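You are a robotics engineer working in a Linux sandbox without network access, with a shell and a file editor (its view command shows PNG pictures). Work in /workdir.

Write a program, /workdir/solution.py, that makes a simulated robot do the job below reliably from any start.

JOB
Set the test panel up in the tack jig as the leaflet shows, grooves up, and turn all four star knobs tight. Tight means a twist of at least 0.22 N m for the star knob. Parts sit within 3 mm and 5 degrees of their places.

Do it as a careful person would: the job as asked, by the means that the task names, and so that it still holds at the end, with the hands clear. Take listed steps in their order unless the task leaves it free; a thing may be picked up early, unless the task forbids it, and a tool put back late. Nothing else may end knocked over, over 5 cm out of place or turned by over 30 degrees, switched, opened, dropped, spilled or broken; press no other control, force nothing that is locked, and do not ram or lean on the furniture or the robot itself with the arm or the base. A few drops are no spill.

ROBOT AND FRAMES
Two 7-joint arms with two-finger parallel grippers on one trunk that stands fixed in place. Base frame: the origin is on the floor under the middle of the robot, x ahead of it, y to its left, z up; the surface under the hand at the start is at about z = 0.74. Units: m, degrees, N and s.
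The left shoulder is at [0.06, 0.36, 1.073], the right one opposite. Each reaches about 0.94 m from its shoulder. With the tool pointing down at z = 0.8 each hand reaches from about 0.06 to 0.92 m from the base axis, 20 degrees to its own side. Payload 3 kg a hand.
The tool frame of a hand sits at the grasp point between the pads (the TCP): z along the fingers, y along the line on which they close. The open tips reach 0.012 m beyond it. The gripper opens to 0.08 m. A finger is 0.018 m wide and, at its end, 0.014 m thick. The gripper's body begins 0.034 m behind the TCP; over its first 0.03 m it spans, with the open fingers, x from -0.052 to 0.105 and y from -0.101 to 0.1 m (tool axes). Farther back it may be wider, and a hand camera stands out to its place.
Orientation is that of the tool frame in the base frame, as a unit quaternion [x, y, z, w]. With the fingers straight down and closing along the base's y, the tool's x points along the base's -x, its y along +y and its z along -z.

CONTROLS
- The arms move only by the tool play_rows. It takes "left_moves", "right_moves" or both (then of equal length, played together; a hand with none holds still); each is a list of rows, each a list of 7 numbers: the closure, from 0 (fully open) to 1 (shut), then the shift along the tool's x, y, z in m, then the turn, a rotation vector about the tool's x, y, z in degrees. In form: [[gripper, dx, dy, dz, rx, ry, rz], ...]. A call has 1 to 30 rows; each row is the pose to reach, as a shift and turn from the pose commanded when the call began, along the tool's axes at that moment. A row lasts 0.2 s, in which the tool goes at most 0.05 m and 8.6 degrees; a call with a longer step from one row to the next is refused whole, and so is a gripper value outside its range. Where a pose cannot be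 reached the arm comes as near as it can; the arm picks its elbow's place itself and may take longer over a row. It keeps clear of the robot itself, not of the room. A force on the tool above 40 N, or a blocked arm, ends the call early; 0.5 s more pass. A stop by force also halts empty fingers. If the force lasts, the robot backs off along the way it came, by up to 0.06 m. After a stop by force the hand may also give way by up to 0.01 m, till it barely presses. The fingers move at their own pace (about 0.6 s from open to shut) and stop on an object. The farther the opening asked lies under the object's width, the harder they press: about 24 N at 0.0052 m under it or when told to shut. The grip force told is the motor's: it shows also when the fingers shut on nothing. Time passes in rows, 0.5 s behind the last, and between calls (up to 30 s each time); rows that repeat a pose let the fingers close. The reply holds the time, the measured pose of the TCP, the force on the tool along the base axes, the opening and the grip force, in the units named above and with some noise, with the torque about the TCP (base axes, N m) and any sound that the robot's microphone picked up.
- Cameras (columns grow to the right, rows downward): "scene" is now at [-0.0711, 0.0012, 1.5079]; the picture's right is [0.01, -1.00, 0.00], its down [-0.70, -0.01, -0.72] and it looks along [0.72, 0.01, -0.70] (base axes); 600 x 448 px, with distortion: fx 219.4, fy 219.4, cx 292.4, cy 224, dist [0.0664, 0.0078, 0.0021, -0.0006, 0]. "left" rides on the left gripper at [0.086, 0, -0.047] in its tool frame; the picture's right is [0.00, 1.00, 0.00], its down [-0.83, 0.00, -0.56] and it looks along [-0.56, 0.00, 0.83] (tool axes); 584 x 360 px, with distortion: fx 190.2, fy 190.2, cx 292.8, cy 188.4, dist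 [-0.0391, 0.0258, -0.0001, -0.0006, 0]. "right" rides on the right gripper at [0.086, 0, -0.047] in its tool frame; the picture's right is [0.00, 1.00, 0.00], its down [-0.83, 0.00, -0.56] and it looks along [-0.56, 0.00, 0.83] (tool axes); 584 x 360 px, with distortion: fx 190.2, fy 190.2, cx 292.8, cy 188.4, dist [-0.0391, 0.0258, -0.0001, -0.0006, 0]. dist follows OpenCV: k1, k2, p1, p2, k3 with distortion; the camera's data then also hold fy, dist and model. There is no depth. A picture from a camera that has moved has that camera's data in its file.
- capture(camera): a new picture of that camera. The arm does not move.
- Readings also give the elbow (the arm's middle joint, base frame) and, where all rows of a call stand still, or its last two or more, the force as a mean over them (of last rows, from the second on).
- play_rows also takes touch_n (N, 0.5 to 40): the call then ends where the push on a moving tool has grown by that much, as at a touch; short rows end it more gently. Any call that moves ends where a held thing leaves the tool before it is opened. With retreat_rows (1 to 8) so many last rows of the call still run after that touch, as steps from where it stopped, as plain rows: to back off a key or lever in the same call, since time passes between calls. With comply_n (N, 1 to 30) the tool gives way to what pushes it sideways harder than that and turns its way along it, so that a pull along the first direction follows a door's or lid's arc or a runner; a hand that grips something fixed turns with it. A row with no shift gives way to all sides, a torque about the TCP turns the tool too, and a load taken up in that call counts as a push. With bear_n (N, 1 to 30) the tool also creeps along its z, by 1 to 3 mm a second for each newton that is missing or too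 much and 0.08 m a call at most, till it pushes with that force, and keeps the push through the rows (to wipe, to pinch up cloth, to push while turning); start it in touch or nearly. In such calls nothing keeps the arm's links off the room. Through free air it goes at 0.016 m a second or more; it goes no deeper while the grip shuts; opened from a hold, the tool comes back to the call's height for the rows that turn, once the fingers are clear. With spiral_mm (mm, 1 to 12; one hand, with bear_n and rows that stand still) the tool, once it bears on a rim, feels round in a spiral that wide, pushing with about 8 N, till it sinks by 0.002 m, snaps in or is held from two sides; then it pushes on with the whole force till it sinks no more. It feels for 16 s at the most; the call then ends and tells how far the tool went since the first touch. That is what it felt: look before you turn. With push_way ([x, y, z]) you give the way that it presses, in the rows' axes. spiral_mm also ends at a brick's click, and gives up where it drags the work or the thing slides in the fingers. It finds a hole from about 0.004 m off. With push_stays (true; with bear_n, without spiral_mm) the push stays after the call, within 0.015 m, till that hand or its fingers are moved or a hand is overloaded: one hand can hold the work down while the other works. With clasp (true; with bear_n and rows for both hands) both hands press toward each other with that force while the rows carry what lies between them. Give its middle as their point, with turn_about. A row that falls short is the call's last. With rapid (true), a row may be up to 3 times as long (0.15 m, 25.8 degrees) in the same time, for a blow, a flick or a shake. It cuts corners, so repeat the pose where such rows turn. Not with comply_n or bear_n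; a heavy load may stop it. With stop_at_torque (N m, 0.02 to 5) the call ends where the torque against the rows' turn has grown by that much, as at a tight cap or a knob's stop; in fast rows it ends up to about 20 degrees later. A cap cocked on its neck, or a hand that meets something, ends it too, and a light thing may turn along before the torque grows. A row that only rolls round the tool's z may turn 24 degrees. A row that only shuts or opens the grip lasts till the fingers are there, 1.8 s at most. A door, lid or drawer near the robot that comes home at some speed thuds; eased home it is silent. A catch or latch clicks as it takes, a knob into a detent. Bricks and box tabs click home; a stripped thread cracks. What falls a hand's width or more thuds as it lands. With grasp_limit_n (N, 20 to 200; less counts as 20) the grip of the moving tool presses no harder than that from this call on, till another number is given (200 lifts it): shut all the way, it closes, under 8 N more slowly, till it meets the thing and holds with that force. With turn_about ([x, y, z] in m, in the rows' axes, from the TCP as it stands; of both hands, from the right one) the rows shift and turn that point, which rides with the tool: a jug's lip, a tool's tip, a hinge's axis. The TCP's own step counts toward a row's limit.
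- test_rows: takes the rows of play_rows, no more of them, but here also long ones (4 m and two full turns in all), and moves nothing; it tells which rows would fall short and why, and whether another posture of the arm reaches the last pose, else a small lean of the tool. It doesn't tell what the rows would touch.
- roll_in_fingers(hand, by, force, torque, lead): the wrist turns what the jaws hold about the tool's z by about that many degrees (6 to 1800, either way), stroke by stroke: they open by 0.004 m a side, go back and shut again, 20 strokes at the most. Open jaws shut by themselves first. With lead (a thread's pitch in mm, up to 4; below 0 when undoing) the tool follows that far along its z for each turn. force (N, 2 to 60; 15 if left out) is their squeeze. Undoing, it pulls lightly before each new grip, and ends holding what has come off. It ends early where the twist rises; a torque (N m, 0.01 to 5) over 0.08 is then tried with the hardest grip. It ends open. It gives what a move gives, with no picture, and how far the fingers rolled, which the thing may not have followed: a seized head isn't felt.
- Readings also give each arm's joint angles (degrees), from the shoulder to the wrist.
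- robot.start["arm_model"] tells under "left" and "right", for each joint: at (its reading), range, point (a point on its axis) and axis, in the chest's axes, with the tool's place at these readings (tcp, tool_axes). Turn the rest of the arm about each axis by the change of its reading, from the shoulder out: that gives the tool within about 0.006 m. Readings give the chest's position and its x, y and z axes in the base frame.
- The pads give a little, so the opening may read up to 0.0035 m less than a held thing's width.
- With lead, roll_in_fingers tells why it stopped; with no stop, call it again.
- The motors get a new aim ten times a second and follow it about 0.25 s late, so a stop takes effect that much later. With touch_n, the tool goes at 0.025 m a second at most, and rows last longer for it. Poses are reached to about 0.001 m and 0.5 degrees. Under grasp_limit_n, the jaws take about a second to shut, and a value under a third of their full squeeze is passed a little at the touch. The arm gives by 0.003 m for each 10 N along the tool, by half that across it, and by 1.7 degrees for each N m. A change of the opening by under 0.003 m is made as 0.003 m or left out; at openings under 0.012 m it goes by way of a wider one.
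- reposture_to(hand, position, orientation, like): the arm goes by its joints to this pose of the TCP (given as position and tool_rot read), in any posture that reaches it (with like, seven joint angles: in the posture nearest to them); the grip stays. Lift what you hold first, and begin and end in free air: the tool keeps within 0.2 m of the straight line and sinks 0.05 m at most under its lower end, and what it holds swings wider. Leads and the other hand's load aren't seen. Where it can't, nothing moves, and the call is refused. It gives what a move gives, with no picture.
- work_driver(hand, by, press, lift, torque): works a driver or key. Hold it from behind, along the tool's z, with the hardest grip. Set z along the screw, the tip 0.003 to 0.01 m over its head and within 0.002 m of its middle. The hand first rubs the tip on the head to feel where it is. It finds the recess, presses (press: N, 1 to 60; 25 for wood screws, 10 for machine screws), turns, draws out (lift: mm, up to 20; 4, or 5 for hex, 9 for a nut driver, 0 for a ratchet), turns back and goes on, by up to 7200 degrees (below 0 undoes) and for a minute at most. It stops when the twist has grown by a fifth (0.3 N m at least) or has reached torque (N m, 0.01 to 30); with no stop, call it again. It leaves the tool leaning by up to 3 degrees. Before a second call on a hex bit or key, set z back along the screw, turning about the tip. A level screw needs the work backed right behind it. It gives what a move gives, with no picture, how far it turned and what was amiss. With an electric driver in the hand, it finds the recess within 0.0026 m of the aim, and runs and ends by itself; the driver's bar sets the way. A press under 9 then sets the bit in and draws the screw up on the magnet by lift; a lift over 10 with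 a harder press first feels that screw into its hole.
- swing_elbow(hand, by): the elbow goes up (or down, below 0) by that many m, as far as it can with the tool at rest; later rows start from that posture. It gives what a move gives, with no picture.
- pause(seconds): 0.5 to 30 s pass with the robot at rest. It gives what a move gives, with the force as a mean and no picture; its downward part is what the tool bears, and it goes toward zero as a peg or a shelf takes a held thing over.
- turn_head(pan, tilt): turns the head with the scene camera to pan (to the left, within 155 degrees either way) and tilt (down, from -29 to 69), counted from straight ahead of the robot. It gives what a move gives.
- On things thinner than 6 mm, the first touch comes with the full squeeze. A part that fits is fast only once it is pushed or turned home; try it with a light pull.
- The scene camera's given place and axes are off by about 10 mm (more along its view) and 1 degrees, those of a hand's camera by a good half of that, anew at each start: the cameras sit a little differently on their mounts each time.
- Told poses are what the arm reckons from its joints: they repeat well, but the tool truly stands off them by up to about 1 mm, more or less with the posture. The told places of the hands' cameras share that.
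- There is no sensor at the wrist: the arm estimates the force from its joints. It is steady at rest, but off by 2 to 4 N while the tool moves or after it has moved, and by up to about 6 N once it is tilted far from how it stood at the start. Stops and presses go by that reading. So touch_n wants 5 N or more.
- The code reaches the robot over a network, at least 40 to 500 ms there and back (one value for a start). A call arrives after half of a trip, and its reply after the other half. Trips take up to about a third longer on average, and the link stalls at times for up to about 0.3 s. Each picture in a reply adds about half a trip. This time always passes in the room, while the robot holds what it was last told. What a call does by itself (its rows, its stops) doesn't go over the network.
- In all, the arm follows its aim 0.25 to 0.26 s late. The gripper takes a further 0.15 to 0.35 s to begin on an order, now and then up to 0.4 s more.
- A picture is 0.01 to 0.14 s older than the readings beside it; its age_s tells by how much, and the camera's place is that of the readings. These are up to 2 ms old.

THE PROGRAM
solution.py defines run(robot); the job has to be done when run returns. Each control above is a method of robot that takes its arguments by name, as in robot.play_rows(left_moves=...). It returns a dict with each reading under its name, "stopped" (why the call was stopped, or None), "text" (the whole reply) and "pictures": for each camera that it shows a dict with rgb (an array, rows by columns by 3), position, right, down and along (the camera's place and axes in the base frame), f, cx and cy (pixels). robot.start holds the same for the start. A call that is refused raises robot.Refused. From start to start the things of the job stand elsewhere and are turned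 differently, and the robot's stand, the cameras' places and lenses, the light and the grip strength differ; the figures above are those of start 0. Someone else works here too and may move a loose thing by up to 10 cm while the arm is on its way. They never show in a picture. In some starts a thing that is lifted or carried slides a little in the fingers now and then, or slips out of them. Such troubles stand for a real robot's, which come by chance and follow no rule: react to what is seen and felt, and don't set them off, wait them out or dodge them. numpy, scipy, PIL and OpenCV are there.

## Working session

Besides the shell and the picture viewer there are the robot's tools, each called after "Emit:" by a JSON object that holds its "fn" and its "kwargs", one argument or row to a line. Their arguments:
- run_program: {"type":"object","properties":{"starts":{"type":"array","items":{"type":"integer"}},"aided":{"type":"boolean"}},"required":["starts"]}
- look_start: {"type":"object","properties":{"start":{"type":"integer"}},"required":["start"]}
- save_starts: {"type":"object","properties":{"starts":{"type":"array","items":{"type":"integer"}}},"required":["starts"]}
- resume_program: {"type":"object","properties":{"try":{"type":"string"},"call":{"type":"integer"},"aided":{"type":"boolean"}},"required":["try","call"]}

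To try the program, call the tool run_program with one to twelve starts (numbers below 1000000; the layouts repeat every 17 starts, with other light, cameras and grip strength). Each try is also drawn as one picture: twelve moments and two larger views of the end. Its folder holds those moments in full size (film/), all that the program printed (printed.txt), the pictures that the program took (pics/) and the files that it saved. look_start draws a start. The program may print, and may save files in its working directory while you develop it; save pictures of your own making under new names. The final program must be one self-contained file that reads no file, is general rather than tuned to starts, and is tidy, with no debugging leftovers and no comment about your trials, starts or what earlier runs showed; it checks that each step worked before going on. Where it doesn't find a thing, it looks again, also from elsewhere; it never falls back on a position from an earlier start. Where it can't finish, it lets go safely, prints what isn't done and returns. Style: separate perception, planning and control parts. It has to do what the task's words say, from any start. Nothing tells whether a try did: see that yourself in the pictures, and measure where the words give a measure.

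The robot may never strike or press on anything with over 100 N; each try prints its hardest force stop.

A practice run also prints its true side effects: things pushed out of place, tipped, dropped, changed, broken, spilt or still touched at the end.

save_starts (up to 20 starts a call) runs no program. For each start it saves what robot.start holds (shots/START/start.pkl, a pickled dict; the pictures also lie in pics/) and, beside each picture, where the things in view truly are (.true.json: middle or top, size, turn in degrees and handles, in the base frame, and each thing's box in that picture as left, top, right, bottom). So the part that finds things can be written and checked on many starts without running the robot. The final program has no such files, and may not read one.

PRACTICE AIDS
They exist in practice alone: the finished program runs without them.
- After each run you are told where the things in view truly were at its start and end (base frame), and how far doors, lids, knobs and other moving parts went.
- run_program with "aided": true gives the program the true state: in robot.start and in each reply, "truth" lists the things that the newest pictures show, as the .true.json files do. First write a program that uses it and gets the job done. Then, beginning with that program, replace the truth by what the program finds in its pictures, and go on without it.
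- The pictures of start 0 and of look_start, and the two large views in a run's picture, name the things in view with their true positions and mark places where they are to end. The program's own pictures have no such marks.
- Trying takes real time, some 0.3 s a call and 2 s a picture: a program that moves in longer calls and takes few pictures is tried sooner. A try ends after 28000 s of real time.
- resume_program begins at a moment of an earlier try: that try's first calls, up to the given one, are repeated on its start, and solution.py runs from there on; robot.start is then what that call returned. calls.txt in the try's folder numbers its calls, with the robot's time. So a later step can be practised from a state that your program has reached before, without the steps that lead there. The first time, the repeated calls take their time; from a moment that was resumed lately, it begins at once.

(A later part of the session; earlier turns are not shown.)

```bash
cd /workdir/dev; cat nq.sh nv.sh; ./nq.sh 035_start58 | grep -n -E "DROP|SETBACK|search|closer|stop pin" | cut -c1-220 | tail -50
```

```text
#!/bin/bash
./nv.sh $1 ${2:-0} ${3:-99999} ${4:-125} | grep -v " sits \| review \| slide \| sight \| held \| lower \|set down"
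#!/bin/bash
# nv.sh RUN from to : notes, compact
f=$(ls -d /workdir/runs/$1*|head -1)
awk -v a=${2:-0} -v b=${3:-99999} '{n=substr($1,2)+0; if($1~/^\[/&&n>=a&&n<=b)print}' $f/notes.txt | sed 's/, /,/g; s/\.0\b//g; s/-0\b\([],]\)/0\1/g; s/  */ /g; s/ tilt 0//; s/ open.*//' | cut -c1-${4:-150}
40:[377] MOVE stop pin right 4.8 [663.5,-330.6,750.9] tilt 90>0 lean -35>55 w 22 to [630.3,-369.6,739.9] t=906
41:[389] FIT the near right stop pin right 1.5 [0.5,0,48.1] lean 8 t=940
42:[397] DROP stop pin [652.8,-143.5,854.3] 0
43:[398] SETBACK the stop pin slipped out of the fingers
44:[406] search stop pin [652.1,-142.1,831.9] at [524.7,-217.2,748.8] 95 0 true [146.3,317.2,19.2] yaw -3.8
45:[406] search star knob [652.1,-142.1,831.9] at [649.9,-170,752.9] 180 0.34 true [-55.9,123,0.1] yaw 18
46:[414] search stop pin [625.3,-199.6,759.9] at [523.9,-282.2,748.2] 94 0 true [147.1,382.2,19.8] yaw 5.5
47:[422] search stop pin [825.3,-199.7,759.9] at [714.9,-56.4,821.2] 20 0.06 true [124.1,56.4,-53.2] yaw 7.2
48:[430] closer stop pin [714.9,-56.4,821.2] at [707.5,-40.5,790.2] 168 -0.07 true [131.5,40.5,-22.2] yaw 3.7
49:[440] search stop pin [625.3,50.4,759.9] at [525.8,172.1,750.9] 90 0 true [145.2,-72.1,17.1] yaw 8.3
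50:[448] search stop pin [825.3,50.3,759.9] at [678.7,-30.5,848.3] 105 0.14 true [-7.7,130.5,-80.3] yaw 1
51:[457] closer stop pin [678.7,-30.5,848.3] at [669.2,-55.2,770.9] 90 -0.07 true [1.8,155.2,-2.9] yaw 3.9
52:[465] search stop pin [625.3,-429.6,759.9] at [681.2,-624.6,752.8] 103 0 true [157.8,624.6,15.2] yaw 5.4
53:[473] search stop pin [825.3,-429.7,759.9] at [765.7,-622.8,754.4] 107 0 true [73.3,622.8,13.6] yaw 6.1
54:[483] search stop pin [625.4,280.4,759.9] at [524.8,364.9,748.5] 96 0 true [146.2,-264.9,19.5] yaw -7.8
55:[491] search stop pin [825.4,280.3,759.9] at [839.8,148.2,851.7] 34 0.05 true [-0.8,-48.2,-83.7] yaw 8.1
56:[499] search stop pin [625.4,490.4,759.9] at [525.3,417.4,750.9] 90 0 true [145.7,-317.4,17.1] yaw -6.4
57:[507] search stop pin [825.4,490.3,759.9] at [719,327.4,764.8] 32 0 true [-48,-227.4,3.2] yaw -7.7
59:[528] search star knob [690.6,323.8,760.3] at [691.3,325.8,757.8] 90 0.37 true [-97.3,-372.8,-4.8] yaw 2.5
61:[548] search star knob [690.6,316.4,754.8] at [691.2,313.1,752.9] 0 0.42 true [-97.2,-360.1,0.1] yaw 7
62:[548] NO MOVE the near right stop pin t=1414
63:[556] search stop pin [755.3,50.3,785.4] at [547.6,51.5,764] 55 0.1 true [123.4,48.5,4] yaw -1.3
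64:[564] closer stop pin [547.6,51.5,764] at [510.7,7.6,750.9] 90 0 true [160.3,92.4,17.1] yaw 7.8
65:[572] search stop pin [825.3,50.3,759.9] at [677.7,-31.7,848.1] 105 0.13 true [-6.7,131.7,-80.1] yaw -3.2
66:[582] closer stop pin [677.7,-31.7,848.1] at [706.9,-39.7,790.4] 0 -0.08 true [132.1,39.7,-22.4] yaw -8.8
67:[592] search stop pin [625.3,50.4,759.9] at [526.1,171.4,750.9] 90 0 true [144.9,-71.4,17.1] yaw -8.5
68:[600] search stop pin [825.4,280.3,759.9] at [839.1,149.1,852.2] 38 0 true [-0.1,-49.1,-84.2] yaw 6.5
69:[609] search stop pin [825.3,-199.7,759.9] at [713,-53.4,819.7] 9 0.04 true [126,53.4,-51.7] yaw 0.9
70:[619] search stop pin [625.4,280.4,759.9] at [524.6,365.1,748.1] 96 0 true [146.4,-265.1,19.9] yaw -2.2
71:[629] search stop pin [625.3,-199.6,759.9] at [523.9,-283.1,748.4] 94 0 true [147.1,383.1,19.6] yaw 8.4
72:[639] search stop pin [825.4,490.3,759.9] at [706.3,333.4,772.4] 40 0.05 true [-35.3,-233.4,-4.4] yaw -6.6
73:[647] closer stop pin [706.3,333.4,772.4] at [717.6,315,767.4] 21 -0.23 true [-46.6,-215,0.6] yaw -1.1
74:[655] search stop pin [625.4,490.4,759.9] at [525.8,418.4,750.9] 75 0 true [145.2,-318.4,17.1] yaw -0.1
75:[665] search stop pin [825.3,-429.7,759.9] at [767.3,-621.9,755.5] 109 0 true [71.7,621.9,12.5] yaw -6.2
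76:[673] search stop pin [625.3,-429.6,759.9] at [681.4,-624.4,752.8] 104 0 true [157.6,624.4,15.2] yaw 5.6
77:[673] NO MOVE the near right stop pin t=1806
78:[682] search stop pin [755.3,50.3,785.4] at [528.1,48.6,767.2] 143 0 true [142.9,51.4,0.8] yaw 2.6
79:[690] search stop pin [825.3,50.3,759.9] at [677.8,-30.1,848.6] 106 0.13 true [-6.8,130.1,-80.6] yaw 8.3
80:[699] closer stop pin [677.8,-30.1,848.6] at [710.9,-40.4,792.6] 18 -0.07 true [128.1,40.4,-24.6] yaw -7.6
81:[709] search stop pin [625.3,50.4,759.9] at [525.7,171.7,750.9] 90 0 true [145.3,-71.7,17.1] yaw 8.5
82:[717] search stop pin [825.4,280.3,759.9] at [838.9,149,852.1] 34 0.03 true [0.1,-49,-84.1] yaw -5
83:[726] search stop pin [825.3,-199.7,759.9] at [693.3,-70.8,780.6] 118 0.09 true [145.7,70.8,-12.6] yaw 3.2
84:[734] closer stop pin [693.3,-70.8,780.6] at [709.6,-46.8,790.4] 180 -0.08 true [129.4,46.8,-22.4] yaw 8
85:[743] search stop pin [625.4,280.4,759.9] at [524.5,365.4,747.6] 93 0 true [146.5,-265.4,20.4] yaw -5.3
86:[753] search stop pin [625.3,-199.6,759.9] at [524.2,-282.6,750.9] 90 0 true [146.8,382.6,17.1] yaw -7.3
87:[763] search stop pin [825.4,490.3,759.9] at [706,334.5,773.6] 38 0.05 true [-35,-234.5,-5.6] yaw -3.3
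88:[771] closer stop pin [706,334.5,773.6] at [694.6,335.7,772.2] 26 -0.2 true [-23.6,-235.7,-4.2] yaw 2.4
89:[779] search stop pin [625.4,490.4,759.9] at [525.3,418.3,750.1] 74 0 true [145.7,-318.3,17.9] yaw 0
90:[789] search stop pin [825.3,-429.7,759.9] at [766.5,-622.9,754.5] 108 0 true [72.5,622.9,13.5] yaw 6.1
91:[797] search stop pin [625.3,-429.6,759.9] at [681.6,-624.5,752.9] 104 0 true [157.4,624.5,15.1] yaw -3
```

```bash
cd /workdir/dev; cat src/54_bench.py
```

```text
# ======================================================================
# Planning: what is where, and what to do next
# ======================================================================

HOVER = 0.085
THREAD_TRAVEL = 0.0075
TAKING_GAPS = (0.008, 0.005, 0.003)


@dataclass(eq=False)
class Transfer:
    """A part is taken up and left in a slot or, with no slot, on the table."""
    side: str
    thing: Thing
    grip: Grip
    take: Stand
    leave: Stand
    slot: Slot = None

    @property
    def cost(self):
        return self.grip.cost + self.take.cost + self.leave.cost


@dataclass(eq=False)
class Drag:
    """The finger tips bear on a part with this force and go by these shifts; it slides along or rolls over."""
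    side: str
    thing: Thing
    press: Grip
    shifts: list
    force: float = 18.0


def alike(kind, pose):
    """The (pose, cost) options that all look like the part at this pose."""
    return [(pose @ symmetry, 0.0) for symmetry in kind.symmetries]


@contextmanager
def supposing(thing, pose):
    """For planning ahead: the thing is at this pose for the time being."""
    before, thing.pose = thing.pose, pose
    try:
        yield
    finally:
        thing.pose = before


class Bench:
    """What is known of the table: the jig, the loose things, the parts in their slots and those that are missing."""

    def __init__(self, reaches, jig, outline):
        self.reaches, self.outline = reaches, outline
        self.table_edges = ConvexHull(outline.reshape(-1, 2)).equations
        self.jig = Thing(JIG, jig)
        self.table_z = jig.p[2] - PLATE_THICKNESS
        self.slots = leaflet()
        self.loose, self.missing, self.fitted = [], [], {}

    def things(self, without=None):
        return [thing for thing in (self.jig, *self.loose, *self.fitted.values()) if thing is not without]

    def bodies(self, without=None):
        return [thing.body for thing in self.things(without)]

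    def obstacles(self, without=None):
        return Obstacles(self.things(without), self.table_z)

    def open_slots(self):
        return [slot for slot in self.slots if slot not in self.fitted]

    def forget(self, thing):
        self.loose = [other for other in self.loose if other is not thing]
        self.missing = [other for other in self.missing if other is not thing]
        self.fitted = {slot: other for slot, other in self.fitted.items() if other is not thing}

    def doubt(self, thing):
        """Book a thing as missing; its pose then only tells where to look first."""
        self.forget(thing)
        self.missing.append(thing)

    def enter(self, thing):
        """Book a thing that has been found: in an open slot if it sits there, else as loose."""
        for slot in self.open_slots():
            place = self.jig.pose @ slot.place
            rise = np.clip(thing.pose.p[2] - place.p[2], 0, THREAD_TRAVEL) * (slot.kind is KNOB)
            place = Pose(place.p + UP * rise, thing.pose.R if slot.kind is KNOB and thing.is_upright else place.R)
            if slot.kind is thing.kind and thing.distance_to(place) < (0.0027 if slot.kind in (MIDDLE, SILL) else 0.0035):
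                self.fitted[slot] = Thing(slot.kind, place)
                return
        self.loose.append(thing)

    def is_astray(self, thing):
        """Whether a loose part has fallen over, or lies on the jig or on something else."""
        on_jig = (np.abs(self.jig.pose.inv()(thing.pose(thing.kind.model.cloud))[:, :2]) < JIG.half - 0.003).all(1).any()
        return thing.kind is not RACK and (on_jig or not thing.is_upright or thing.pose.p[2] > self.table_z + 0.007)

    def inset(self, spots):
        """How far inside the table's edge the spots lie."""
        return -(spots[..., :2] @ self.table_edges[:, :2].T + self.table_edges[:, 2]).max(-1)

    def remoteness(self, spots):
        """How far the spots are, on the level, from the nearer shoulder."""
        return np.min([np.linalg.norm(spots[..., :2] - reach.shoulder[:2], axis=-1) for reach in self.reaches.values()], axis=0)

    def peril(self, spots, fall):
        """How bad it is to lose a part from this height over these spots: it may leave the table or the reach, or hit the jig."""
        room = np.minimum(self.inset(spots), 0.88 - self.remoteness(spots))
        over_jig = (np.abs((spots - self.jig.pose.p[:2]) @ self.jig.pose.R[:2, :2]) < JIG.half).all(1)
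        return 3 * ramp(room / (0.04 + 1.5 * fall), 1, 0) + 30 * ramp(room, 0.03, 0) + 0.7 * over_jig

    def detours(self, start, goal):
        """Lists of places by which a load may go round the jig's studs and come to its goal square on."""
        jig = self.jig.pose
        firsts = [*jig([(x, y, 0) for x in (-0.16, 0, 0.1) for y in (-0.22, -0.14, 0.14, 0.22)]), (start + goal) / 2]
        lasts = [goal + jig.R @ (x, y, 0) for x, y in ((-0.11, 0), (-0.16, 0), (-0.05, 0), (0.03, 0), (0, 0.06), (0, -0.06))]
        lasts += [goal + unit(start - goal) * 0.07]
        return [(place,) for place in firsts + lasts] + list(itertools.product(firsts, lasts))

    def nearest_side(self, point):
        return min(self.reaches, key=lambda side: np.linalg.norm(self.reaches[side].shoulder - point))

    def covers(self, spots):
        """Whether the spots are on the table and not far beyond the arms' reach."""
        return (self.remoteness(spots) < 0.92) & (self.inset(spots) > 0)

    def area(self, centre, radius):
        """The spots round the centre, 4 mm apart, that the bench covers."""
        spots = centre[:2] + np.stack(np.meshgrid(*[np.arange(-radius, radius, 0.004)] * 2), -1).reshape(-1, 2)
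        return spots[(np.linalg.norm(spots - centre[:2], axis=1) < radius) & self.covers(spots)]

    def search_places(self):
        """Places from which, taken together, all of the table within reach can be seen closely."""
        return [self.jig.pose((x, y, 0)) for x in (-0.13, 0.07) for y in (-0.48, -0.25, 0, 0.23, 0.44)]

    def viewpoints(self, side, point):
        """Tool poses from which the hand's camera sees a place from several sides, clear of the leaflet behind the jig."""
        reach, obstacles = self.reaches[side], self.obstacles()
        point = point - self.jig.pose.R[:, 0] * max(self.jig.pose.inv()(point)[0] - 0.085, 0)
        height = max(self.table_z + 0.135, obstacles.near(point, 0.06)[:, 2].max(initial=0) + 0.06)
        poses = [reach.drawn_in(hand_pose((*point[:2], height), reach.bearing(point) + reach.sign * yaw, lean), 0.02)
                 for yaw, lean in ((70, 0), (0, 10), (-90, 0), (-180, -20))]
        return [pose for pose in poses if reach.allows(pose)]

    def slot_options(self, slot):
        """The (pose, cost) at which a part may be let go in its slot; a pin may slide the last of the way alone."""
        place = self.jig.pose @ slot.place
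        if slot.kind is PIN:
            return [((place @ Pose.flat(0, 0, 0, half + extra)).raised(up), 300 * up + abs(extra) / 20)
                    for half in (0, 180) for extra in (0, -4, 4) for up in (0, 0.004, 0.008, 0.011)]
        return alike(slot.kind, place.raised(THREAD_TRAVEL) if slot.kind is KNOB else place)

    def knob_stand(self, slot):
        """The arm and its stand for turning a knob that is on its stud, as upright as its reach allows."""
        obstacles, options = self.obstacles(self.fitted[slot]), alike(KNOB, self.jig.pose @ slot.place)
        stands = [(grip, side, best_stand(reach, grip, options, obstacles, (0.009,), 0.05))
                  for grip in grips(KNOB) for side, reach in self.reaches.items()]
        return min((row for row in stands if row[2]), key=lambda row: 3 * row[0].cost + row[2].cost, default=(None,) * 3)[1:]

    def has_room(self, kind, pose, obstacles, gap, border=0.012):
        """Whether a part could stand at this pose, with this gap to everything else and this border to the table's edge."""
        if self.inset(pose([(a * kind.half[0], b * kind.half[1], 0) for a in SIGNS for b in SIGNS])).min() < border:
            return False
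        local = pose.inv()(obstacles.near(pose.p, 0.2))
        return not (np.abs(local[local[:, 2] > 0.002, :2]) < kind.half + gap).all(1).any()

    def free_spots(self, thing, sides, count):
        """Free poses on the table that these arms reach well, the roomy ones first: before the jig for both arms, beside it for one."""
        obstacles, spots = self.obstacles(thing), []
        wanted = (-0.17, 0) if len(sides) == 2 else (-0.06, self.reaches[sides[0]].sign * 0.27)
        offsets = sorted(itertools.product(np.arange(-0.2, 0.08, 0.015), np.arange(-0.51, 0.52, 0.03)),
                         key=lambda offset: np.linalg.norm(np.subtract(offset, wanted)))
        poses = [self.jig.pose @ Pose((*offset, -PLATE_THICKNESS)) for offset in offsets]
        poses = [pose for pose in poses if all(self.reaches[side].spare(hand_pose(pose.p + UP * 0.02)) > 0.03 for side in sides)]
        for gap in (0.035, 0.02) if len(sides) == 2 else (0.06, 0.035, 0.02):
            roomy = (pose for pose in poses if all(np.linalg.norm(pose.p - spot.p) > 0.028 for spot in spots)
                     and self.has_room(thing.kind, pose, obstacles, gap, 0.012 if len(sides) == 2 else gap))
            for pose in itertools.islice(roomy, count):
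                spots.append(pose)
        return spots

    def next_move(self, slot):
        """The next move toward filling this slot, or None. Parts that are astray are seen to first."""
        for thing in sorted(filter(self.is_astray, self.loose), key=lambda thing: -thing.centre[2]):
            move = thing.kind is slot.kind and thing.is_upright and self.fit([thing], slot)
            move = move or self.topple(thing) or self.tidy(thing) or self.drag([thing]) or self.work_free(thing)
            if move:
                return move
        things = [thing for thing in self.loose if thing.kind is slot.kind and thing.is_upright]
        return (self.fit(things, slot) or self.relay(things, slot) or self.drag(things) or self.fit(things, slot, np.inf)
                or self.relay(things, slot, np.inf) or next(filter(None, (self.tidy(t) or self.work_free(t) for t in things)), None))

    def fit(self, things, slot, limit=AWKWARD):
        move = self.transfer(things, self.slot_options(slot), slot)
        return move if move and move.cost < limit else None

    def transfer(self, things, options, slot=None):
        """The cheapest way to move one of these upright things to one of the (pose, cost) options, or None."""
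        best = None
        for thing in things:
            obstacles = self.obstacles(thing)
            for grip, (side, reach) in itertools.product(sorted(grips(thing.kind), key=lambda grip: grip.cost), self.reaches.items()):
                if best and grip.cost >= best.cost:
                    break
                take = best_stand(reach, grip, alike(thing.kind, thing.pose), obstacles, TAKING_GAPS, HOVER)
                leave = take and best_stand(reach, grip, options, obstacles, (0.0025,) if slot else (0.005, 0.0025), 0.06)
                if leave and (best is None or grip.cost + take.cost + leave.cost < best.cost):
                    best = Transfer(side, thing, grip, take, leave, slot)
        return best

    def relay(self, things, slot, limit=AWKWARD):
        """A move to a place from which either arm can take the part on to its slot."""
        for thing in sorted(things, key=lambda thing: np.linalg.norm(thing.pose.p - self.jig.pose.p)):
            for spot in self.free_spots(thing, tuple(self.reaches), 14):
                first = self.transfer([thing], alike(thing.kind, spot))
                with supposing(thing, first.leave.part if first else spot):
                    if first and self.fit([thing], slot, limit):
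                        return first
        return None

    def lay_by(self, plan):
        """Stands at which the part of a transfer that has failed can be put down again."""
        options = [option for spot in self.free_spots(plan.thing, (plan.side,), 4) for option in alike(plan.thing.kind, spot)]
        aside = plan.slot and best_stand(self.reaches[plan.side], plan.grip, options, self.obstacles(plan.thing), (0.005,), 0.06)
        return [aside, plan.take] if aside else [plan.take]

    def tidy(self, thing, tilt_below=181):
        """A move that sets a part down on a free spot: upright, or else in a way that lets the next move right it further."""
        poses = [thing.pose @ symmetry for symmetry in thing.kind.symmetries]
        takes = {grip: options for grip in pinches(thing.kind) if (options := slants(grip, poses, self.table_z))}
        obstacles = self.obstacles(thing)

        @lru_cache(maxsize=None)
        def take_with(grip, side):
            stand = best_stand(self.reaches[side], grip, takes[grip], obstacles, TAKING_GAPS, HOVER)
            return stand if stand and self.comes_down_clear(thing, grip, stand) else None

        for rest in sorted((rest for rest in thing.kind.rests if rest.tilt < tilt_below), key=lambda rest: rest.tilt):
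            for move in itertools.islice(self.turnings(thing, takes, take_with, rest), 8):
                left = thing.kind.levelled(move.leave.part)
                with supposing(thing, left.raised(self.table_z - left(thing.kind.model.corners)[:, 2].min())):
                    if rest.tilt < 3 or self.topple(thing) or self.tidy(thing, rest.tilt - 5):
                        return move
        return None

    def turnings(self, thing, takes, take_with, rest):
        """Moves, the best first, that leave a part in this rest at one free spot and yaw after another."""
        kind, obstacles, given = thing.kind, self.obstacles(thing), []
        spots = {side: self.free_spots(thing, (side,), 6) for side in self.reaches}
        ways = [(grip.cost + options[0][1] + leaves[0][1] + extra, grip, leaves[0][0], leaves[0][1] + extra)
                for poses, extra in releases(kind, rest) for grip, options in takes.items() if (leaves := slants(grip, poses, 0))]
        ways.sort(key=lambda way: way[0])
        while True:
            best = None
            usable = ((*way, side) for way in ways for side in self.reaches if take_with(way[1], side))
            for least, grip, lying, cost, side in itertools.islice(usable, 200):
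                if best and least + 0.5 >= best.cost:
                    break
                options = [(spot @ Pose.flat(0, 0, 0, yaw) @ lying, cost + 0.1 * rank)
                           for rank, spot in enumerate(spots[side]) for yaw in resting_yaws(kind, lying)]
                options = [(pose, cost) for pose, cost in options if not any(
                    np.linalg.norm(pose.p - other.p) < 0.04 and pose.R[:, 2] @ other.R[:, 2] > 0.7 for other in given)]
                leave = best_stand(self.reaches[side], grip, options, obstacles, (0.006,), 0.06)
                if leave and (best is None or grip.cost + take_with(grip, side).cost + leave.cost < best.cost):
                    best = Transfer(side, thing, grip, take_with(grip, side), leave)
            if best is None:
                return
            given.append(best.leave.part)
            yield best

    def comes_down_clear(self, thing, grip, stand):
        """Whether the open hand can sink to this stand past all overhangs, and shut with only its pads on the part."""
        if Obstacles([thing], self.table_z).clearance(stand.tool, grip.width + 0.005) < 0.0005:
            return False
        everything = self.obstacles()
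        return all(everything.clearance(stand.tool.raised(rise), stand.opening) > 0.001 for rise in (0, 0.006, 0.012, 0.02, 0.03))

    def topple(self, thing):
        """A pull at the upper edge of a long part on its side or back, which rolls it a quarter turn toward upright."""
        kind, pose, heights = thing.kind, thing.pose, thing.pose(thing.kind.model.corners)[:, 2]
        if not kind.is_long or pose.tilt < 45 or abs(pose.R[2, 1]) > 0.03:
            return None
        obstacles, foot = self.obstacles(thing), np.append(thing.centre[:2], heights.min())
        for ahead in np.outer(SIGNS, unit(np.cross(pose.R[:, 1], UP))):
            shift, forward = ahead * (np.ptp(heights) + 0.007), np.cross(UP, ahead)
            if ((pose.turned(forward, 90).tilt < pose.tilt or kind is CLAMP)
                    and self.has_room(kind, Pose(foot + shift, np.column_stack([ahead, forward, UP])), obstacles, 0.006)):
                for press, side in itertools.product(toppling_presses(kind, pose, ahead), self.reaches):
                    if all(self.bears(side, press, pose.shifted(v), obstacles) for v in (0, shift, shift - UP * 0.008)):
                        return Drag(side, thing, press, [shift])
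        return None

    def work_free(self, thing):
        """A move for a part that the fingers can't get round as it lies."""
        return self.wrest(thing) or self.ease_out(thing) or self.make_room(thing)

    def wrest(self, thing):
        """For a part that leans too much for any grip: one that suits it once the closing pads have turned it more level."""
        for share in (0.5, 1.0) if thing.kind.levelled(thing.pose).angle_to(thing.pose) > 3 else ():
            with supposing(thing, thing.kind.levelled(thing.pose, share)):
                if move := self.tidy(thing):
                    return move
        return None

    def make_room(self, thing):
        """A move that takes away a loose neighbour which is in the way of the hand."""
        others = [other for other in self.loose if other is not thing and other.kind is not RACK]
        for other in sorted(others, key=lambda other: other.kind.model.distance(other.pose.inv()(thing.centre)))[:3]:
            with supposing(other, other.pose.raised(-1.0)):
                helps = self.tidy(thing) or self.topple(thing) or self.ease_out(thing)
            if helps and (move := self.tidy(other)):
                return move
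        return None

    def ease_out(self, thing):
        """A short slide under the shut finger tips that brings a part that is hemmed in toward the open."""
        obstacles, fallback = self.obstacles(thing), None
        for shift, travel in self.ways_out(thing, obstacles)[:8]:
            for press, side in itertools.product(resting_presses(thing.kind, thing.pose, shift), self.reaches):
                if all(self.bears(side, press, thing.pose.shifted(shift * share), obstacles) for share in (0, 0.5, 1)):
                    move = Drag(side, thing, press, [shift], 8.0)
                    with supposing(thing, thing.pose.shifted(travel)):
                        if self.tidy(thing):
                            return move
                    fallback = fallback or move
                    break
        return fallback

    def ways_out(self, thing, obstacles):
        """The (shift of the finger tips, travel of the part) that give it more room, the best first; a pin rolls half as far."""
        kind, pose, ways = thing.kind, thing.pose, []
        if kind is PIN and pose.tilt < 60:
            return []
        near = obstacles.near(thing.centre, kind.model.radius + 0.07)
        near = near[near[:, 2] > pose(kind.model.corners)[:, 2].min() + 0.003]
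        rolling = unit(np.cross(pose.R[:, 2], UP)) * (kind is PIN)

        def gap(travel):
            return kind.model.distance(pose.shifted(travel).inv()(near)).min(initial=0.022)

        for angle, length in itertools.product(range(0, 360, 20), (0.018, 0.032, 0.05)):
            shift = turn(UP, angle)[:, 0] * length
            travel = shift - rolling * (shift @ rolling) / 2
            end = thing.centre + travel
            if (abs(shift @ rolling) < 0.0185 and self.inset(end) > min(self.inset(thing.centre), 0.04) and self.remoteness(end) < 0.86
                    and all(gap(travel * share) > min(gap(0), 0.002) - 0.0007 for share in (0.1, 0.3, 0.6, 1))):
                ways.append((gap(travel) - gap(0) - 0.08 * length, shift, travel))
        return [way[1:] for way in sorted(ways, key=lambda way: -way[0]) if way[0] > 0.001]

    def bears(self, side, press, pose, obstacles):
        """Whether this arm can well bear on a part at this pose."""
        stand = best_stand(self.reaches[side], press, [(pose, 0.0)], obstacles, (0.0,), 0.05)
        return stand is not None and stand.cost < 2.5

    def drag(self, things):
        """A short slide, lengthwise and then across, toward where a long part is easy to grip."""
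        slides = sorted(itertools.product(np.arange(-0.18, 0.181, 0.012), np.arange(-0.12, 0.121, 0.03)),
                        key=lambda v: abs(v[0]) + 1.5 * abs(v[1]))
        for limit, thing in itertools.product((0.3, 1.0, 2.5), [t for t in things if t.kind.is_long and t.is_upright]):
            obstacles, side = self.obstacles(thing), self.nearest_side(thing.pose.p)
            reach, grip = self.reaches[side], min(grips(thing.kind), key=lambda grip: grip.cost)

            def is_easy(shift):
                stand = best_stand(reach, grip, alike(thing.kind, thing.pose.shifted(shift)), obstacles, TAKING_GAPS[:1], HOVER)
                return stand and stand.cost < limit

            def bears(press, shift):
                return self.bears(side, press, thing.pose.shifted(shift), obstacles)

            usable = [press for press in presses(thing.kind) if bears(press, np.zeros(3))]
            for across, along in slides if usable and not is_easy(np.zeros(3)) else ():
                corner, end = thing.pose.R @ (0, along, 0), thing.pose.R @ (across, along, 0)
                way = [*np.linspace(np.zeros(3), corner, 5), *np.linspace(corner, end, 12)]
                if is_easy(end) and all(self.has_room(thing.kind, thing.pose.shifted(v), obstacles,
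                                                      min(0.006, np.linalg.norm(v) / 3 - 0.002)) for v in way[::-1]):
                    borne = {press: list(itertools.takewhile(lambda v: bears(press, v), way)) for press in usable}
                    press = max(usable, key=lambda press: len(borne[press]))
                    if len(borne[press]) == len(way) or len(borne[press]) > 5 and np.linalg.norm(borne[press][-1] - corner) > 0.025:
                        return Drag(side, thing, press, [corner, borne[press][-1]])
        return None
```

```bash
cd /workdir/dev; cat src/52_plan.py; ./nq.sh 035_start59 | grep -n -B3 -A2 -E "DROP" | cut -c1-160 | tail -40
```

```text
# ======================================================================
# Planning: the leaflet's steps, grips and clear ways
# ======================================================================

AWKWARD = 20.0


@dataclass(eq=False)
class Slot:
    """A part's place in the jig. It first meets the jig or its neighbours `entry` metres above that place."""
    kind: Kind
    place: Pose
    entry: float
    where: str

    def __str__(self):
        return f"the {self.where}{self.kind.name}"


def leaflet():
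    """The slots in the order of the leaflet's steps; within a step, those that the right arm can't reach come first."""
    depths, ends = {1: "far ", -1: "near "}, {1: "left ", -1: "right "}
    corners = [(a, b, depths[a] + ends[b]) for b in (1, -1) for a in (1, -1)]
    return [
        *(Slot(BACKING, Pose((a * 0.027, 0, 0)), 0.005, depths[a]) for a in (1, -1)),
        *(Slot(TAB, Pose((a * 0.022, b * 0.096, 0)), 0.005, where) for a, b, where in corners),
        Slot(MIDDLE, Pose((0, 0, 0.015)), 0.022, ""),
        *(Slot(SILL, Pose.flat(a * 0.0475, 0, 0.015, 90 - 90 * a), 0.022, depths[a]) for a in (-1, 1)),
        *(Slot(PIN, Pose((a * HOLE_X, b * HOLE_Y, -0.016)), 0.016, where) for a, b, where in corners),
        *(Slot(CLAMP, Pose((a * STUD_X, 0, 0.053)), 0.022, depths[a]) for a in (1, -1)),
        *(Slot(KNOB, Pose((a * STUD_X, b * STUD_Y, 0.065)), 0.010, where) for a, b, where in corners),
    ]


@dataclass(eq=False)
class Grip:
    """A way to hold a part: the tool's pose in the part's frame, and the width between the pads."""
    tool: Pose
    width: float
    cost: float


def grip_at(kind, x, y, tip, top, yaw, lean, width, cost):
    """Pads closing along `yaw` on faces that end at height `top`, with their lowest corner at height `tip`."""
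    sin, cos = np.sin(np.radians(lean)), np.cos(np.radians(lean))
    height = tip + 0.012 * cos + 0.009 * abs(sin)
    patch = np.stack(np.meshgrid(np.linspace(-0.009, 0.009, 19), [0], np.linspace(-0.007, 0.012, 20)), -1).reshape(-1, 3)
    patch = hand_pose((0, 0, height), yaw, lean)(patch)
    centre = patch[patch[:, 2] < top].mean(0)
    tool = hand_pose((x - centre[0], y - centre[1], height), yaw, lean)
    part = tool.inv()(kind.model.cloud)
    gap = min(solid.distance(part).min() for solid in gripper_model(round(width, 3)).solids if solid.tag == "body")
    return Grip(tool, width, cost) if gap > 0.003 else None


@lru_cache(maxsize=None)
def grips(kind):
    """The grips worth trying on this kind of part. A lean below zero lifts the camera, which shows the work best."""
    if kind.is_long:
        x, tip, top, width = {BACKING: (0, 2.5, 15, 18), MIDDLE: (0, 2.5, 11, 54), SILL: (14, 24, 38, 22), CLAMP: (0, 2, 12, 22)}[kind]
        best = -22 if kind is CLAMP else -10
        rows = [(x, y, tip, top, yaw, lean, width, (y / 15) ** 2 + ((lean - best) / 20) ** 2)
                for y in (0, -10, 10, -20, 20) for lean in (18, 10, 0, -10, -16, -22, -28, -34)
                for yaw in ((90, -90) if kind is SILL else (90,))]
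    elif kind is TAB:
        rows = [(0, 0, tip, 37, yaw, lean, width, ((tip - 22) / 8) ** 2 + ((lean + 10) / 20) ** 2)
                for tip in (19, 22, 25, 28) for lean in (20, 10, 0, -10, -20) for yaw, width in ((0, 30), (90, 26))]
    elif kind is PIN:
        rows = [(x, 0, tip, 49, 0, lean, 22, ((tip - 35) / 5) ** 2 + ((lean + 10) / 25) ** 2 + (x / 3) ** 2)
                for tip in (35, 38, 41, 43, 45) for lean in (12, 0, -8, -14, -20, -24) for x in ((0, -1.5, -3) if lean < -10 else (0,))]
    else:
        rows = [(0, 0, 13, 26, 0, lean, 34, (lean / 15) ** 2 + AWKWARD * (abs(lean) > 10)) for lean in (0, -8, -12, -16, -20, 8, 12)]
    made = [grip_at(kind, *mm(x, y, tip, top), yaw, lean, width * MM, cost) for x, y, tip, top, yaw, lean, width, cost in rows]
    return [grip for grip in made if grip]


@lru_cache(maxsize=None)
def pinches(kind):
    """Grips from all round, for a part that may lie any way. Each closes along one of the part's axes, through a point."""
    X, Y, Z = 0, 1, 2
    lines = {TAB: [(X, 26, (0, y, z)) for y in (0, 4) for z in (18, 25, 11)] + [(Y, 30, (x, 0, z)) for x in (0, 4) for z in (18, 25, 11)]
             + [(Z, 37, (0, 0, 18.5))],
             PIN: [(X, 22, (0, 0, z)) for z in (32, 24, 40)] + [(Z, 51, (x, 0, 25.5)) for x in (0, 5)],
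             KNOB: [(axis, width, (0, 0, z)) for axis, width in ((Y, 34), (X, 40)) for z in (18, 22)]
             + [(X, 18, (0, 0, 3)), (Z, 26, (0, 0, 13))],
             BACKING: [(axis, width, (0, y, 7.5)) for axis, width in ((X, 18), (Z, 15)) for y in (0, -20, 20)],
             CLAMP: [(axis, width, (0, y, 6)) for axis, width in ((X, 22), (Z, 12)) for y in (0, -20, 20)],
             MIDDLE: [(axis, width, (x, y, z)) for axis, width, x, z in ((X, 54, 0, 6), (X, 44, 0, 18), (Z, 22, 12, 11)) for y in (0, -20, 20)],
             SILL: [(axis, width, (x, y, z)) for y in (0, -20, 20) for axis, width, x, z
                    in ((X, 22, 14, 29), (X, 50, 0, 16), (Z, 38, 14, 19), (Z, 22, -12, 11))]}[kind]
    made = []
    for (axis, width, point), angle, depth, sign in itertools.product(lines, range(0, 360, 5), (2.5, 5.5, 8.5), SIGNS):
        across = sign * np.eye(3)[axis]
        ahead = turn(across, angle) @ np.roll(across, 1)
        tool = Pose(mm(*point) - depth * MM * ahead, np.column_stack([np.cross(across, ahead), across, ahead]))
        made.append(Grip(tool, width * MM, np.sum((tool((0, 0, 0.0025)) - kind.middle) ** 2) / 0.02 ** 2 + (depth - 2.5) / 8))
    return made + grips(kind)


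def slants(grip, poses, table_z):
    """The (pose, cost) options, best first, among these poses of a part at which this grip keeps the hand off the table."""
    options = []
    for pose in poses:
        across, ahead = pose.R[2] @ grip.tool.R[:, 1:]
        if ahead < -0.55 and abs(across) < 0.42:
            gap = (pose @ grip.tool)(gripper_model(round(grip.width + 0.012, 3)).corners)[:, 2].min() - table_z
            if gap > 0.0015:
                options.append((pose, 2 * (1 - ahead ** 2) + 20 * across ** 2 + ramp(gap, 0.005, 0.0015)))
    return sorted(options, key=lambda option: option[1])


def releases(kind, rest):
    """The (poses, cost) from which a part settles into this rest: as it is or, if it is steady there, a little tipped."""
    steady = kind in (TAB, KNOB) or kind is PIN and 45 < rest.tilt < 135
    tipped = [rest.turned(axis, angle) for axis in np.eye(3)[:2] for angle in (-15, -10, 10, 15)] if steady else []
    tipped = [pose.raised(-pose(kind.model.corners)[:, 2].min()) for pose in tipped]
    return [([pose @ symmetry for pose in poses for symmetry in kind.symmetries], cost) for poses, cost in (([rest], 0), (tipped, 1))]


def resting_yaws(kind, lying):
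    """The yaws at which to put a part down. On its side it is to lie crosswise, as the hand leans best to the left or right."""
    if kind.is_long:
        return 0, 180
    top = np.degrees(np.arctan2(lying.R[1, 2], lying.R[0, 2]))
    return np.array([60, 90, 120, -60, -90, -120]) - top if 30 < lying.tilt < 150 else np.arange(0, 360, 30)


@lru_cache(maxsize=None)
def presses(kind):
    """Ways to set both finger tips on a long part, one behind the other along it; off its middle they reach it from farther."""
    spots = {SILL: ((14, 38), (7, 38), (-13, 22)), MIDDLE: ((0, 22), (10, 22), (-10, 22)),
             BACKING: ((6, 15), (-6, 15)), CLAMP: ((0, 12), (4, 12), (-4, 12))}[kind]
    made = []
    for yaw, lean, (x, z), end in itertools.product((0, 180), (0, -12, -24, -30, -35, -40, -44, -48, 12, 24, 30, 34), spots, (0, -1, 1)):
        tool, aside = hand_pose((0, 0, 0), yaw, lean), ((x, z) != spots[0]) + abs(end)
        spot = mm(x, 0, z) + (0, end * (kind.half[1] - 0.05), 0)
        tool = tool.shifted(spot - tool((0.009 * np.sign(lean), 0, 0.012)))
        if (lean <= -35 or not aside) and kind.model.distance(tool(gripper_model(0.06).cloud)).min() > -0.0005:
            made.append(Grip(tool, 0.06, (lean / 30) ** 2 + (lean > 0) + 2 * aside + (z < kind.height)))
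    return sorted(made, key=lambda press: press.cost)


def toppling_presses(kind, pose, ahead):
    """Ways to set both finger tips on the leading upper edge of a long part; none if a pull there would only slide it."""
    centre, corners = pose(kind.middle), pose(kind.model.corners)
    forward, heights = (corners - centre) @ ahead, corners[:, 2] - corners[:, 2].min()
    top, foot = forward[heights > heights.max() - 0.001], forward[heights < 0.001]
    if heights.max() < max(0.75 * np.ptp(forward), 3 * (foot.max() - top.max())):
        return []
    spot = np.append((centre + ahead * (top.max() - 0.003))[:2], corners[:, 2].max())
    tools = [(hand_pose((0, 0, 0), np.degrees(np.arctan2(ahead[1], ahead[0])), lean), -0.009 if lean < 0 else 0.009)
             for lean in (-35, -30, -40, 0, 8, 16) if lean >= 0 or 0.006 < np.ptp(top) < 0.02]
    return [Grip(pose.inv() @ tool.shifted(spot - tool((edge, 0, 0.012))), 0.06, 0.0) for tool, edge in tools]


def resting_presses(kind, pose, ahead):
    """Ways to set the shut finger tips on the top of a part, for a slide this way."""
    points = pose(kind.model.cloud)
    top = points[points[:, 2] > points[:, 2].max() - 0.0008]
    spot = top[np.linalg.norm(top - top.mean(0), axis=1).argmin()]
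    tools = [(hand_pose((0, 0, 0), np.degrees(np.arctan2(ahead[1], ahead[0])) + 90 + yaw, lean), 0.009 * np.sign(lean))
             for lean in (0, -15, 15, -30) for yaw in (0, 180, 30, 210, -30, 150, 60, 240, -60, 120, 90, 270)]
    return [Grip(pose.inv() @ tool.shifted(spot - tool((edge, 0, 0.012))), 0.0, 0.0) for tool, edge in tools]


class Obstacles:
    """The surfaces of the things on the table, as points."""

    def __init__(self, things, table_z):
        self.table_z = table_z
        self.points = np.vstack([thing.pose(thing.kind.model.cloud) for thing in things])
        self.points = self.points[self.points[:, 2] > table_z + 0.001]

    def near(self, point, radius):
        return self.points[(np.abs(self.points[:, 0] - point[0]) < radius) & (np.abs(self.points[:, 1] - point[1]) < radius)]

    def clearance(self, tool, opening):
        """The least gap between the hand and the things; what lies lower than the finger tips doesn't count."""
        model, points = gripper_model(round(opening, 3)), self.near(tool((0, 0, -0.08)), 0.17)
        bottom = tool(model.corners)[:, 2].min()
        local = tool.inv()(points[points[:, 2] > bottom - 0.001])
        gaps = [0.05]
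        for solid in model.solids:
            close = local[(np.abs(local - solid.centre) < solid.extent + 0.012).all(1)]
            gaps.append(solid.distance(close).min(initial=0.05) - (0.001 if solid.tag == "body" else 0))
        return min(gaps) if bottom > self.table_z else -1.0

    @cached_property
    def relief(self):
        """The greatest height within about a centimetre, on a grid of 5 mm."""
        heights = np.full((300, 400), self.table_z, np.float32)
        np.maximum.at(heights, self.cell(self.points), self.points[:, 2])
        return cv2.dilate(heights, np.ones((5, 5)))

    @staticmethod
    def cell(points):
        return np.clip(points[..., 0] * 200, 0, 299).astype(int), np.clip(points[..., 1] * 200 + 200, 0, 399).astype(int)

    def route(self, reach, start, goal, body, margin, detours=(), peril=lambda spots, fall: 0.0):
        """Waypoints of the way, straight or by a detour's places, on which the body clears everything and hangs lowest."""
        count = int((np.linalg.norm(goal.p - start.p) + 0.2 * bool(detours)) / 0.007 + reach.turning(start, goal) / 5) + 3
        steps = np.arange(count)
        turns = np.array([tool.R for tool in reach.blend(start, goal, steps / (count - 1))])
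        bodies, ways = (body @ turns.transpose(0, 2, 1)).astype(np.float32), []
        for places in [(), *detours]:
            corners = np.array([start.p, *places, goal.p])[:, :2]
            along = np.append(0, np.cumsum(np.linalg.norm(np.diff(corners, axis=0), axis=1) + 1e-6))
            bends = np.rint(along / along[-1] * (count - 1)).astype(int)
            if np.diff(bends).min() < 2 or along[-1] > 0.009 * count:
                continue
            spots = np.column_stack([np.interp(steps, bends, corners[:, k]) for k in (0, 1)])
            turned = np.minimum(steps * (count - 1) // bends[max(len(places), 1)], count - 1)
            below = self.relief[self.cell(bodies[turned, :, :2] + spots[:, None].astype(np.float32))]
            heights = np.maximum((below - bodies[turned, :, 2]).max(1) + margin, min(start.p[2], goal.p[2]))
            heights[[0, -1]] = np.maximum(heights[[0, -1]], (start.p[2], goal.p[2]))
            stops = sorted({a + i for a, b in zip(bends, bends[1:]) for i in taut_string(heights[a:b + 1])})
            path = np.column_stack([spots, np.interp(steps, stops, heights[stops])])
            fall = path[:, 2] + bodies[turned, :, 2].min(1) - self.table_z
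            lengths = np.linalg.norm(np.gradient(path, axis=0), axis=1) + 0.03 * np.isin(steps, stops)
            cost = lengths @ ((fall + 0.01) * (1 + peril(spots, fall)))
            ways.append((cost, bool(places), [Pose(path[i], turns[turned[i]]) for i in stops]))
        tools = next(tools for _, bent, tools in sorted(ways, key=lambda way: way[0]) if not bent or all(map(reach.allows, tools)))
        return [reach.drawn_in(tool, reach.LEAST_SPARE - 0.001) for tool in tools]


def taut_string(heights):
    """The indices at which a string drawn tight over these evenly spaced heights bends, with its two ends."""
    excess = heights - np.linspace(heights[0], heights[-1], len(heights))
    bend = int(excess.argmax())
    if excess[bend] < 0.001:
        return [0, len(heights) - 1]
    return taut_string(heights[:bend + 1]) + [bend + i for i in taut_string(heights[bend:])[1:]]


@dataclass(eq=False)
class Stand:
    """Where the tool stands to take or leave a part, and how wide it opens there."""
    part: Pose
    tool: Pose
    opening: float
    cost: float


def best_stand(reach, grip, options, obstacles, gaps, rise):
    """The cheapest of the (part pose, cost) options at which the arm can hold this grip, and also `rise` above it."""
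    best, ranked = None, []
    for part, cost in options:
        tool = part @ grip.tool
        if reach.allows(tool) and reach.spare(tool.raised(rise)) > reach.LEAST_SPARE:
            ranked.append((cost + reach.effort(tool), part, tool))
    for cost, part, tool in sorted(ranked, key=lambda row: row[0]):
        for gap in gaps:
            least = cost + (gaps[0] - gap) * 100
            if best is None or least < best.cost:
                opening = min(grip.width + 2 * gap, MAX_OPENING)
                clearance = obstacles.clearance(tool, opening)
                total = least + 2 * ramp(clearance, 0.006, 0.001) ** 2
                if clearance > 0.001 and (best is None or total < best.cost):
                    best = Stand(part, tool, opening, total)
    return best
31-[255] DRAG sill plank [673.5,350.3,765.5] [-57,-0.1,0] lean 90 t=716
32-[270] search sill plank [635.2,349.6,765.5] at [649.3,351,759.5] 0 0.56 true [-0.3,-1,-0.5] yaw 0.2
33-[270] FIT the near sill plank left 0.2 [14,0.6,37.4] lean 10 t=762
34:[278] DROP sill plank [691.2,327.9,802] 0
35-[279] SETBACK the sill plank slipped out of the fingers
36-[287] search sill plank [684.7,339.2,782.8] at [680.9,343.1,759.5] 0 0.59 true [-0.9,-0.1,-0.5] yaw -0.1
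--
39-[311] dragged 0.78 [-1,-1,0] [0,0,1.3]
40-[311] FIT the far sill plank left 1.7 [14,1,38] lean 16 t=881
41-[329] MOVE stop pin right 0 [759.4,-200.2,770]>0 lean 8>8 w 22 to [585.2,50,740.5] t=925
42:[338] DROP stop pin [667.2,-66.7,876.6] 0
43-[339] SETBACK the stop pin slipped out of the fingers
44-[347] search stop pin [667.3,-66.4,855.4] at [524.1,-162.8,747.2] 90 0 true [231.9,-89.2,22.8] yaw 2
--
58-[472] FIT the far left stop pin left 7.4 [-1.8,0,54.8] lean 14 t=1397
59-[487] FIT the near left stop pin right 1.5 [0.5,0,48.1] lean 8 t=1437
60-[504] FIT the far right stop pin right 9 [-1.1,0,57.6] lean 24 t=1481
61:[512] DROP stop pin [825.5,-62.3,902.4] 0
62-[513] SETBACK the stop pin slipped out of the fingers
63-[521] search stop pin [822.6,-59.6,872] at [711.8,-114.9,751.5] 90 0.25 true [0.2,-0.1,-0.5] yaw -0.9 tilt 90
--
68-[564] search stop pin [766.3,-460.1,751.5] at [766.3,-460.1,751.5] 90 0.22 true [-1.3,0.1,-0.5] yaw -1.1 tilt 90
69-[564] MOVE stop pin right 6 [766.3,-460.1,751.5] tilt 90>0 lean 40>-50 w 22 to [765.7,-459.8,740.5] t=1687
70-[575] FIT the far right stop pin right 9 [-1.1,0,57.6] lean 24 t=1722
71:[583] DROP stop pin [831.4,-74.4,904] 0
72-[584] SETBACK the stop pin slipped out of the fingers
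73-[592] search stop pin [827.6,-70.9,871.9] at [858.8,-102.1,751.5] 90 0.29 true [0.2,-0.9,-0.5] yaw -0.6 tilt 90
```

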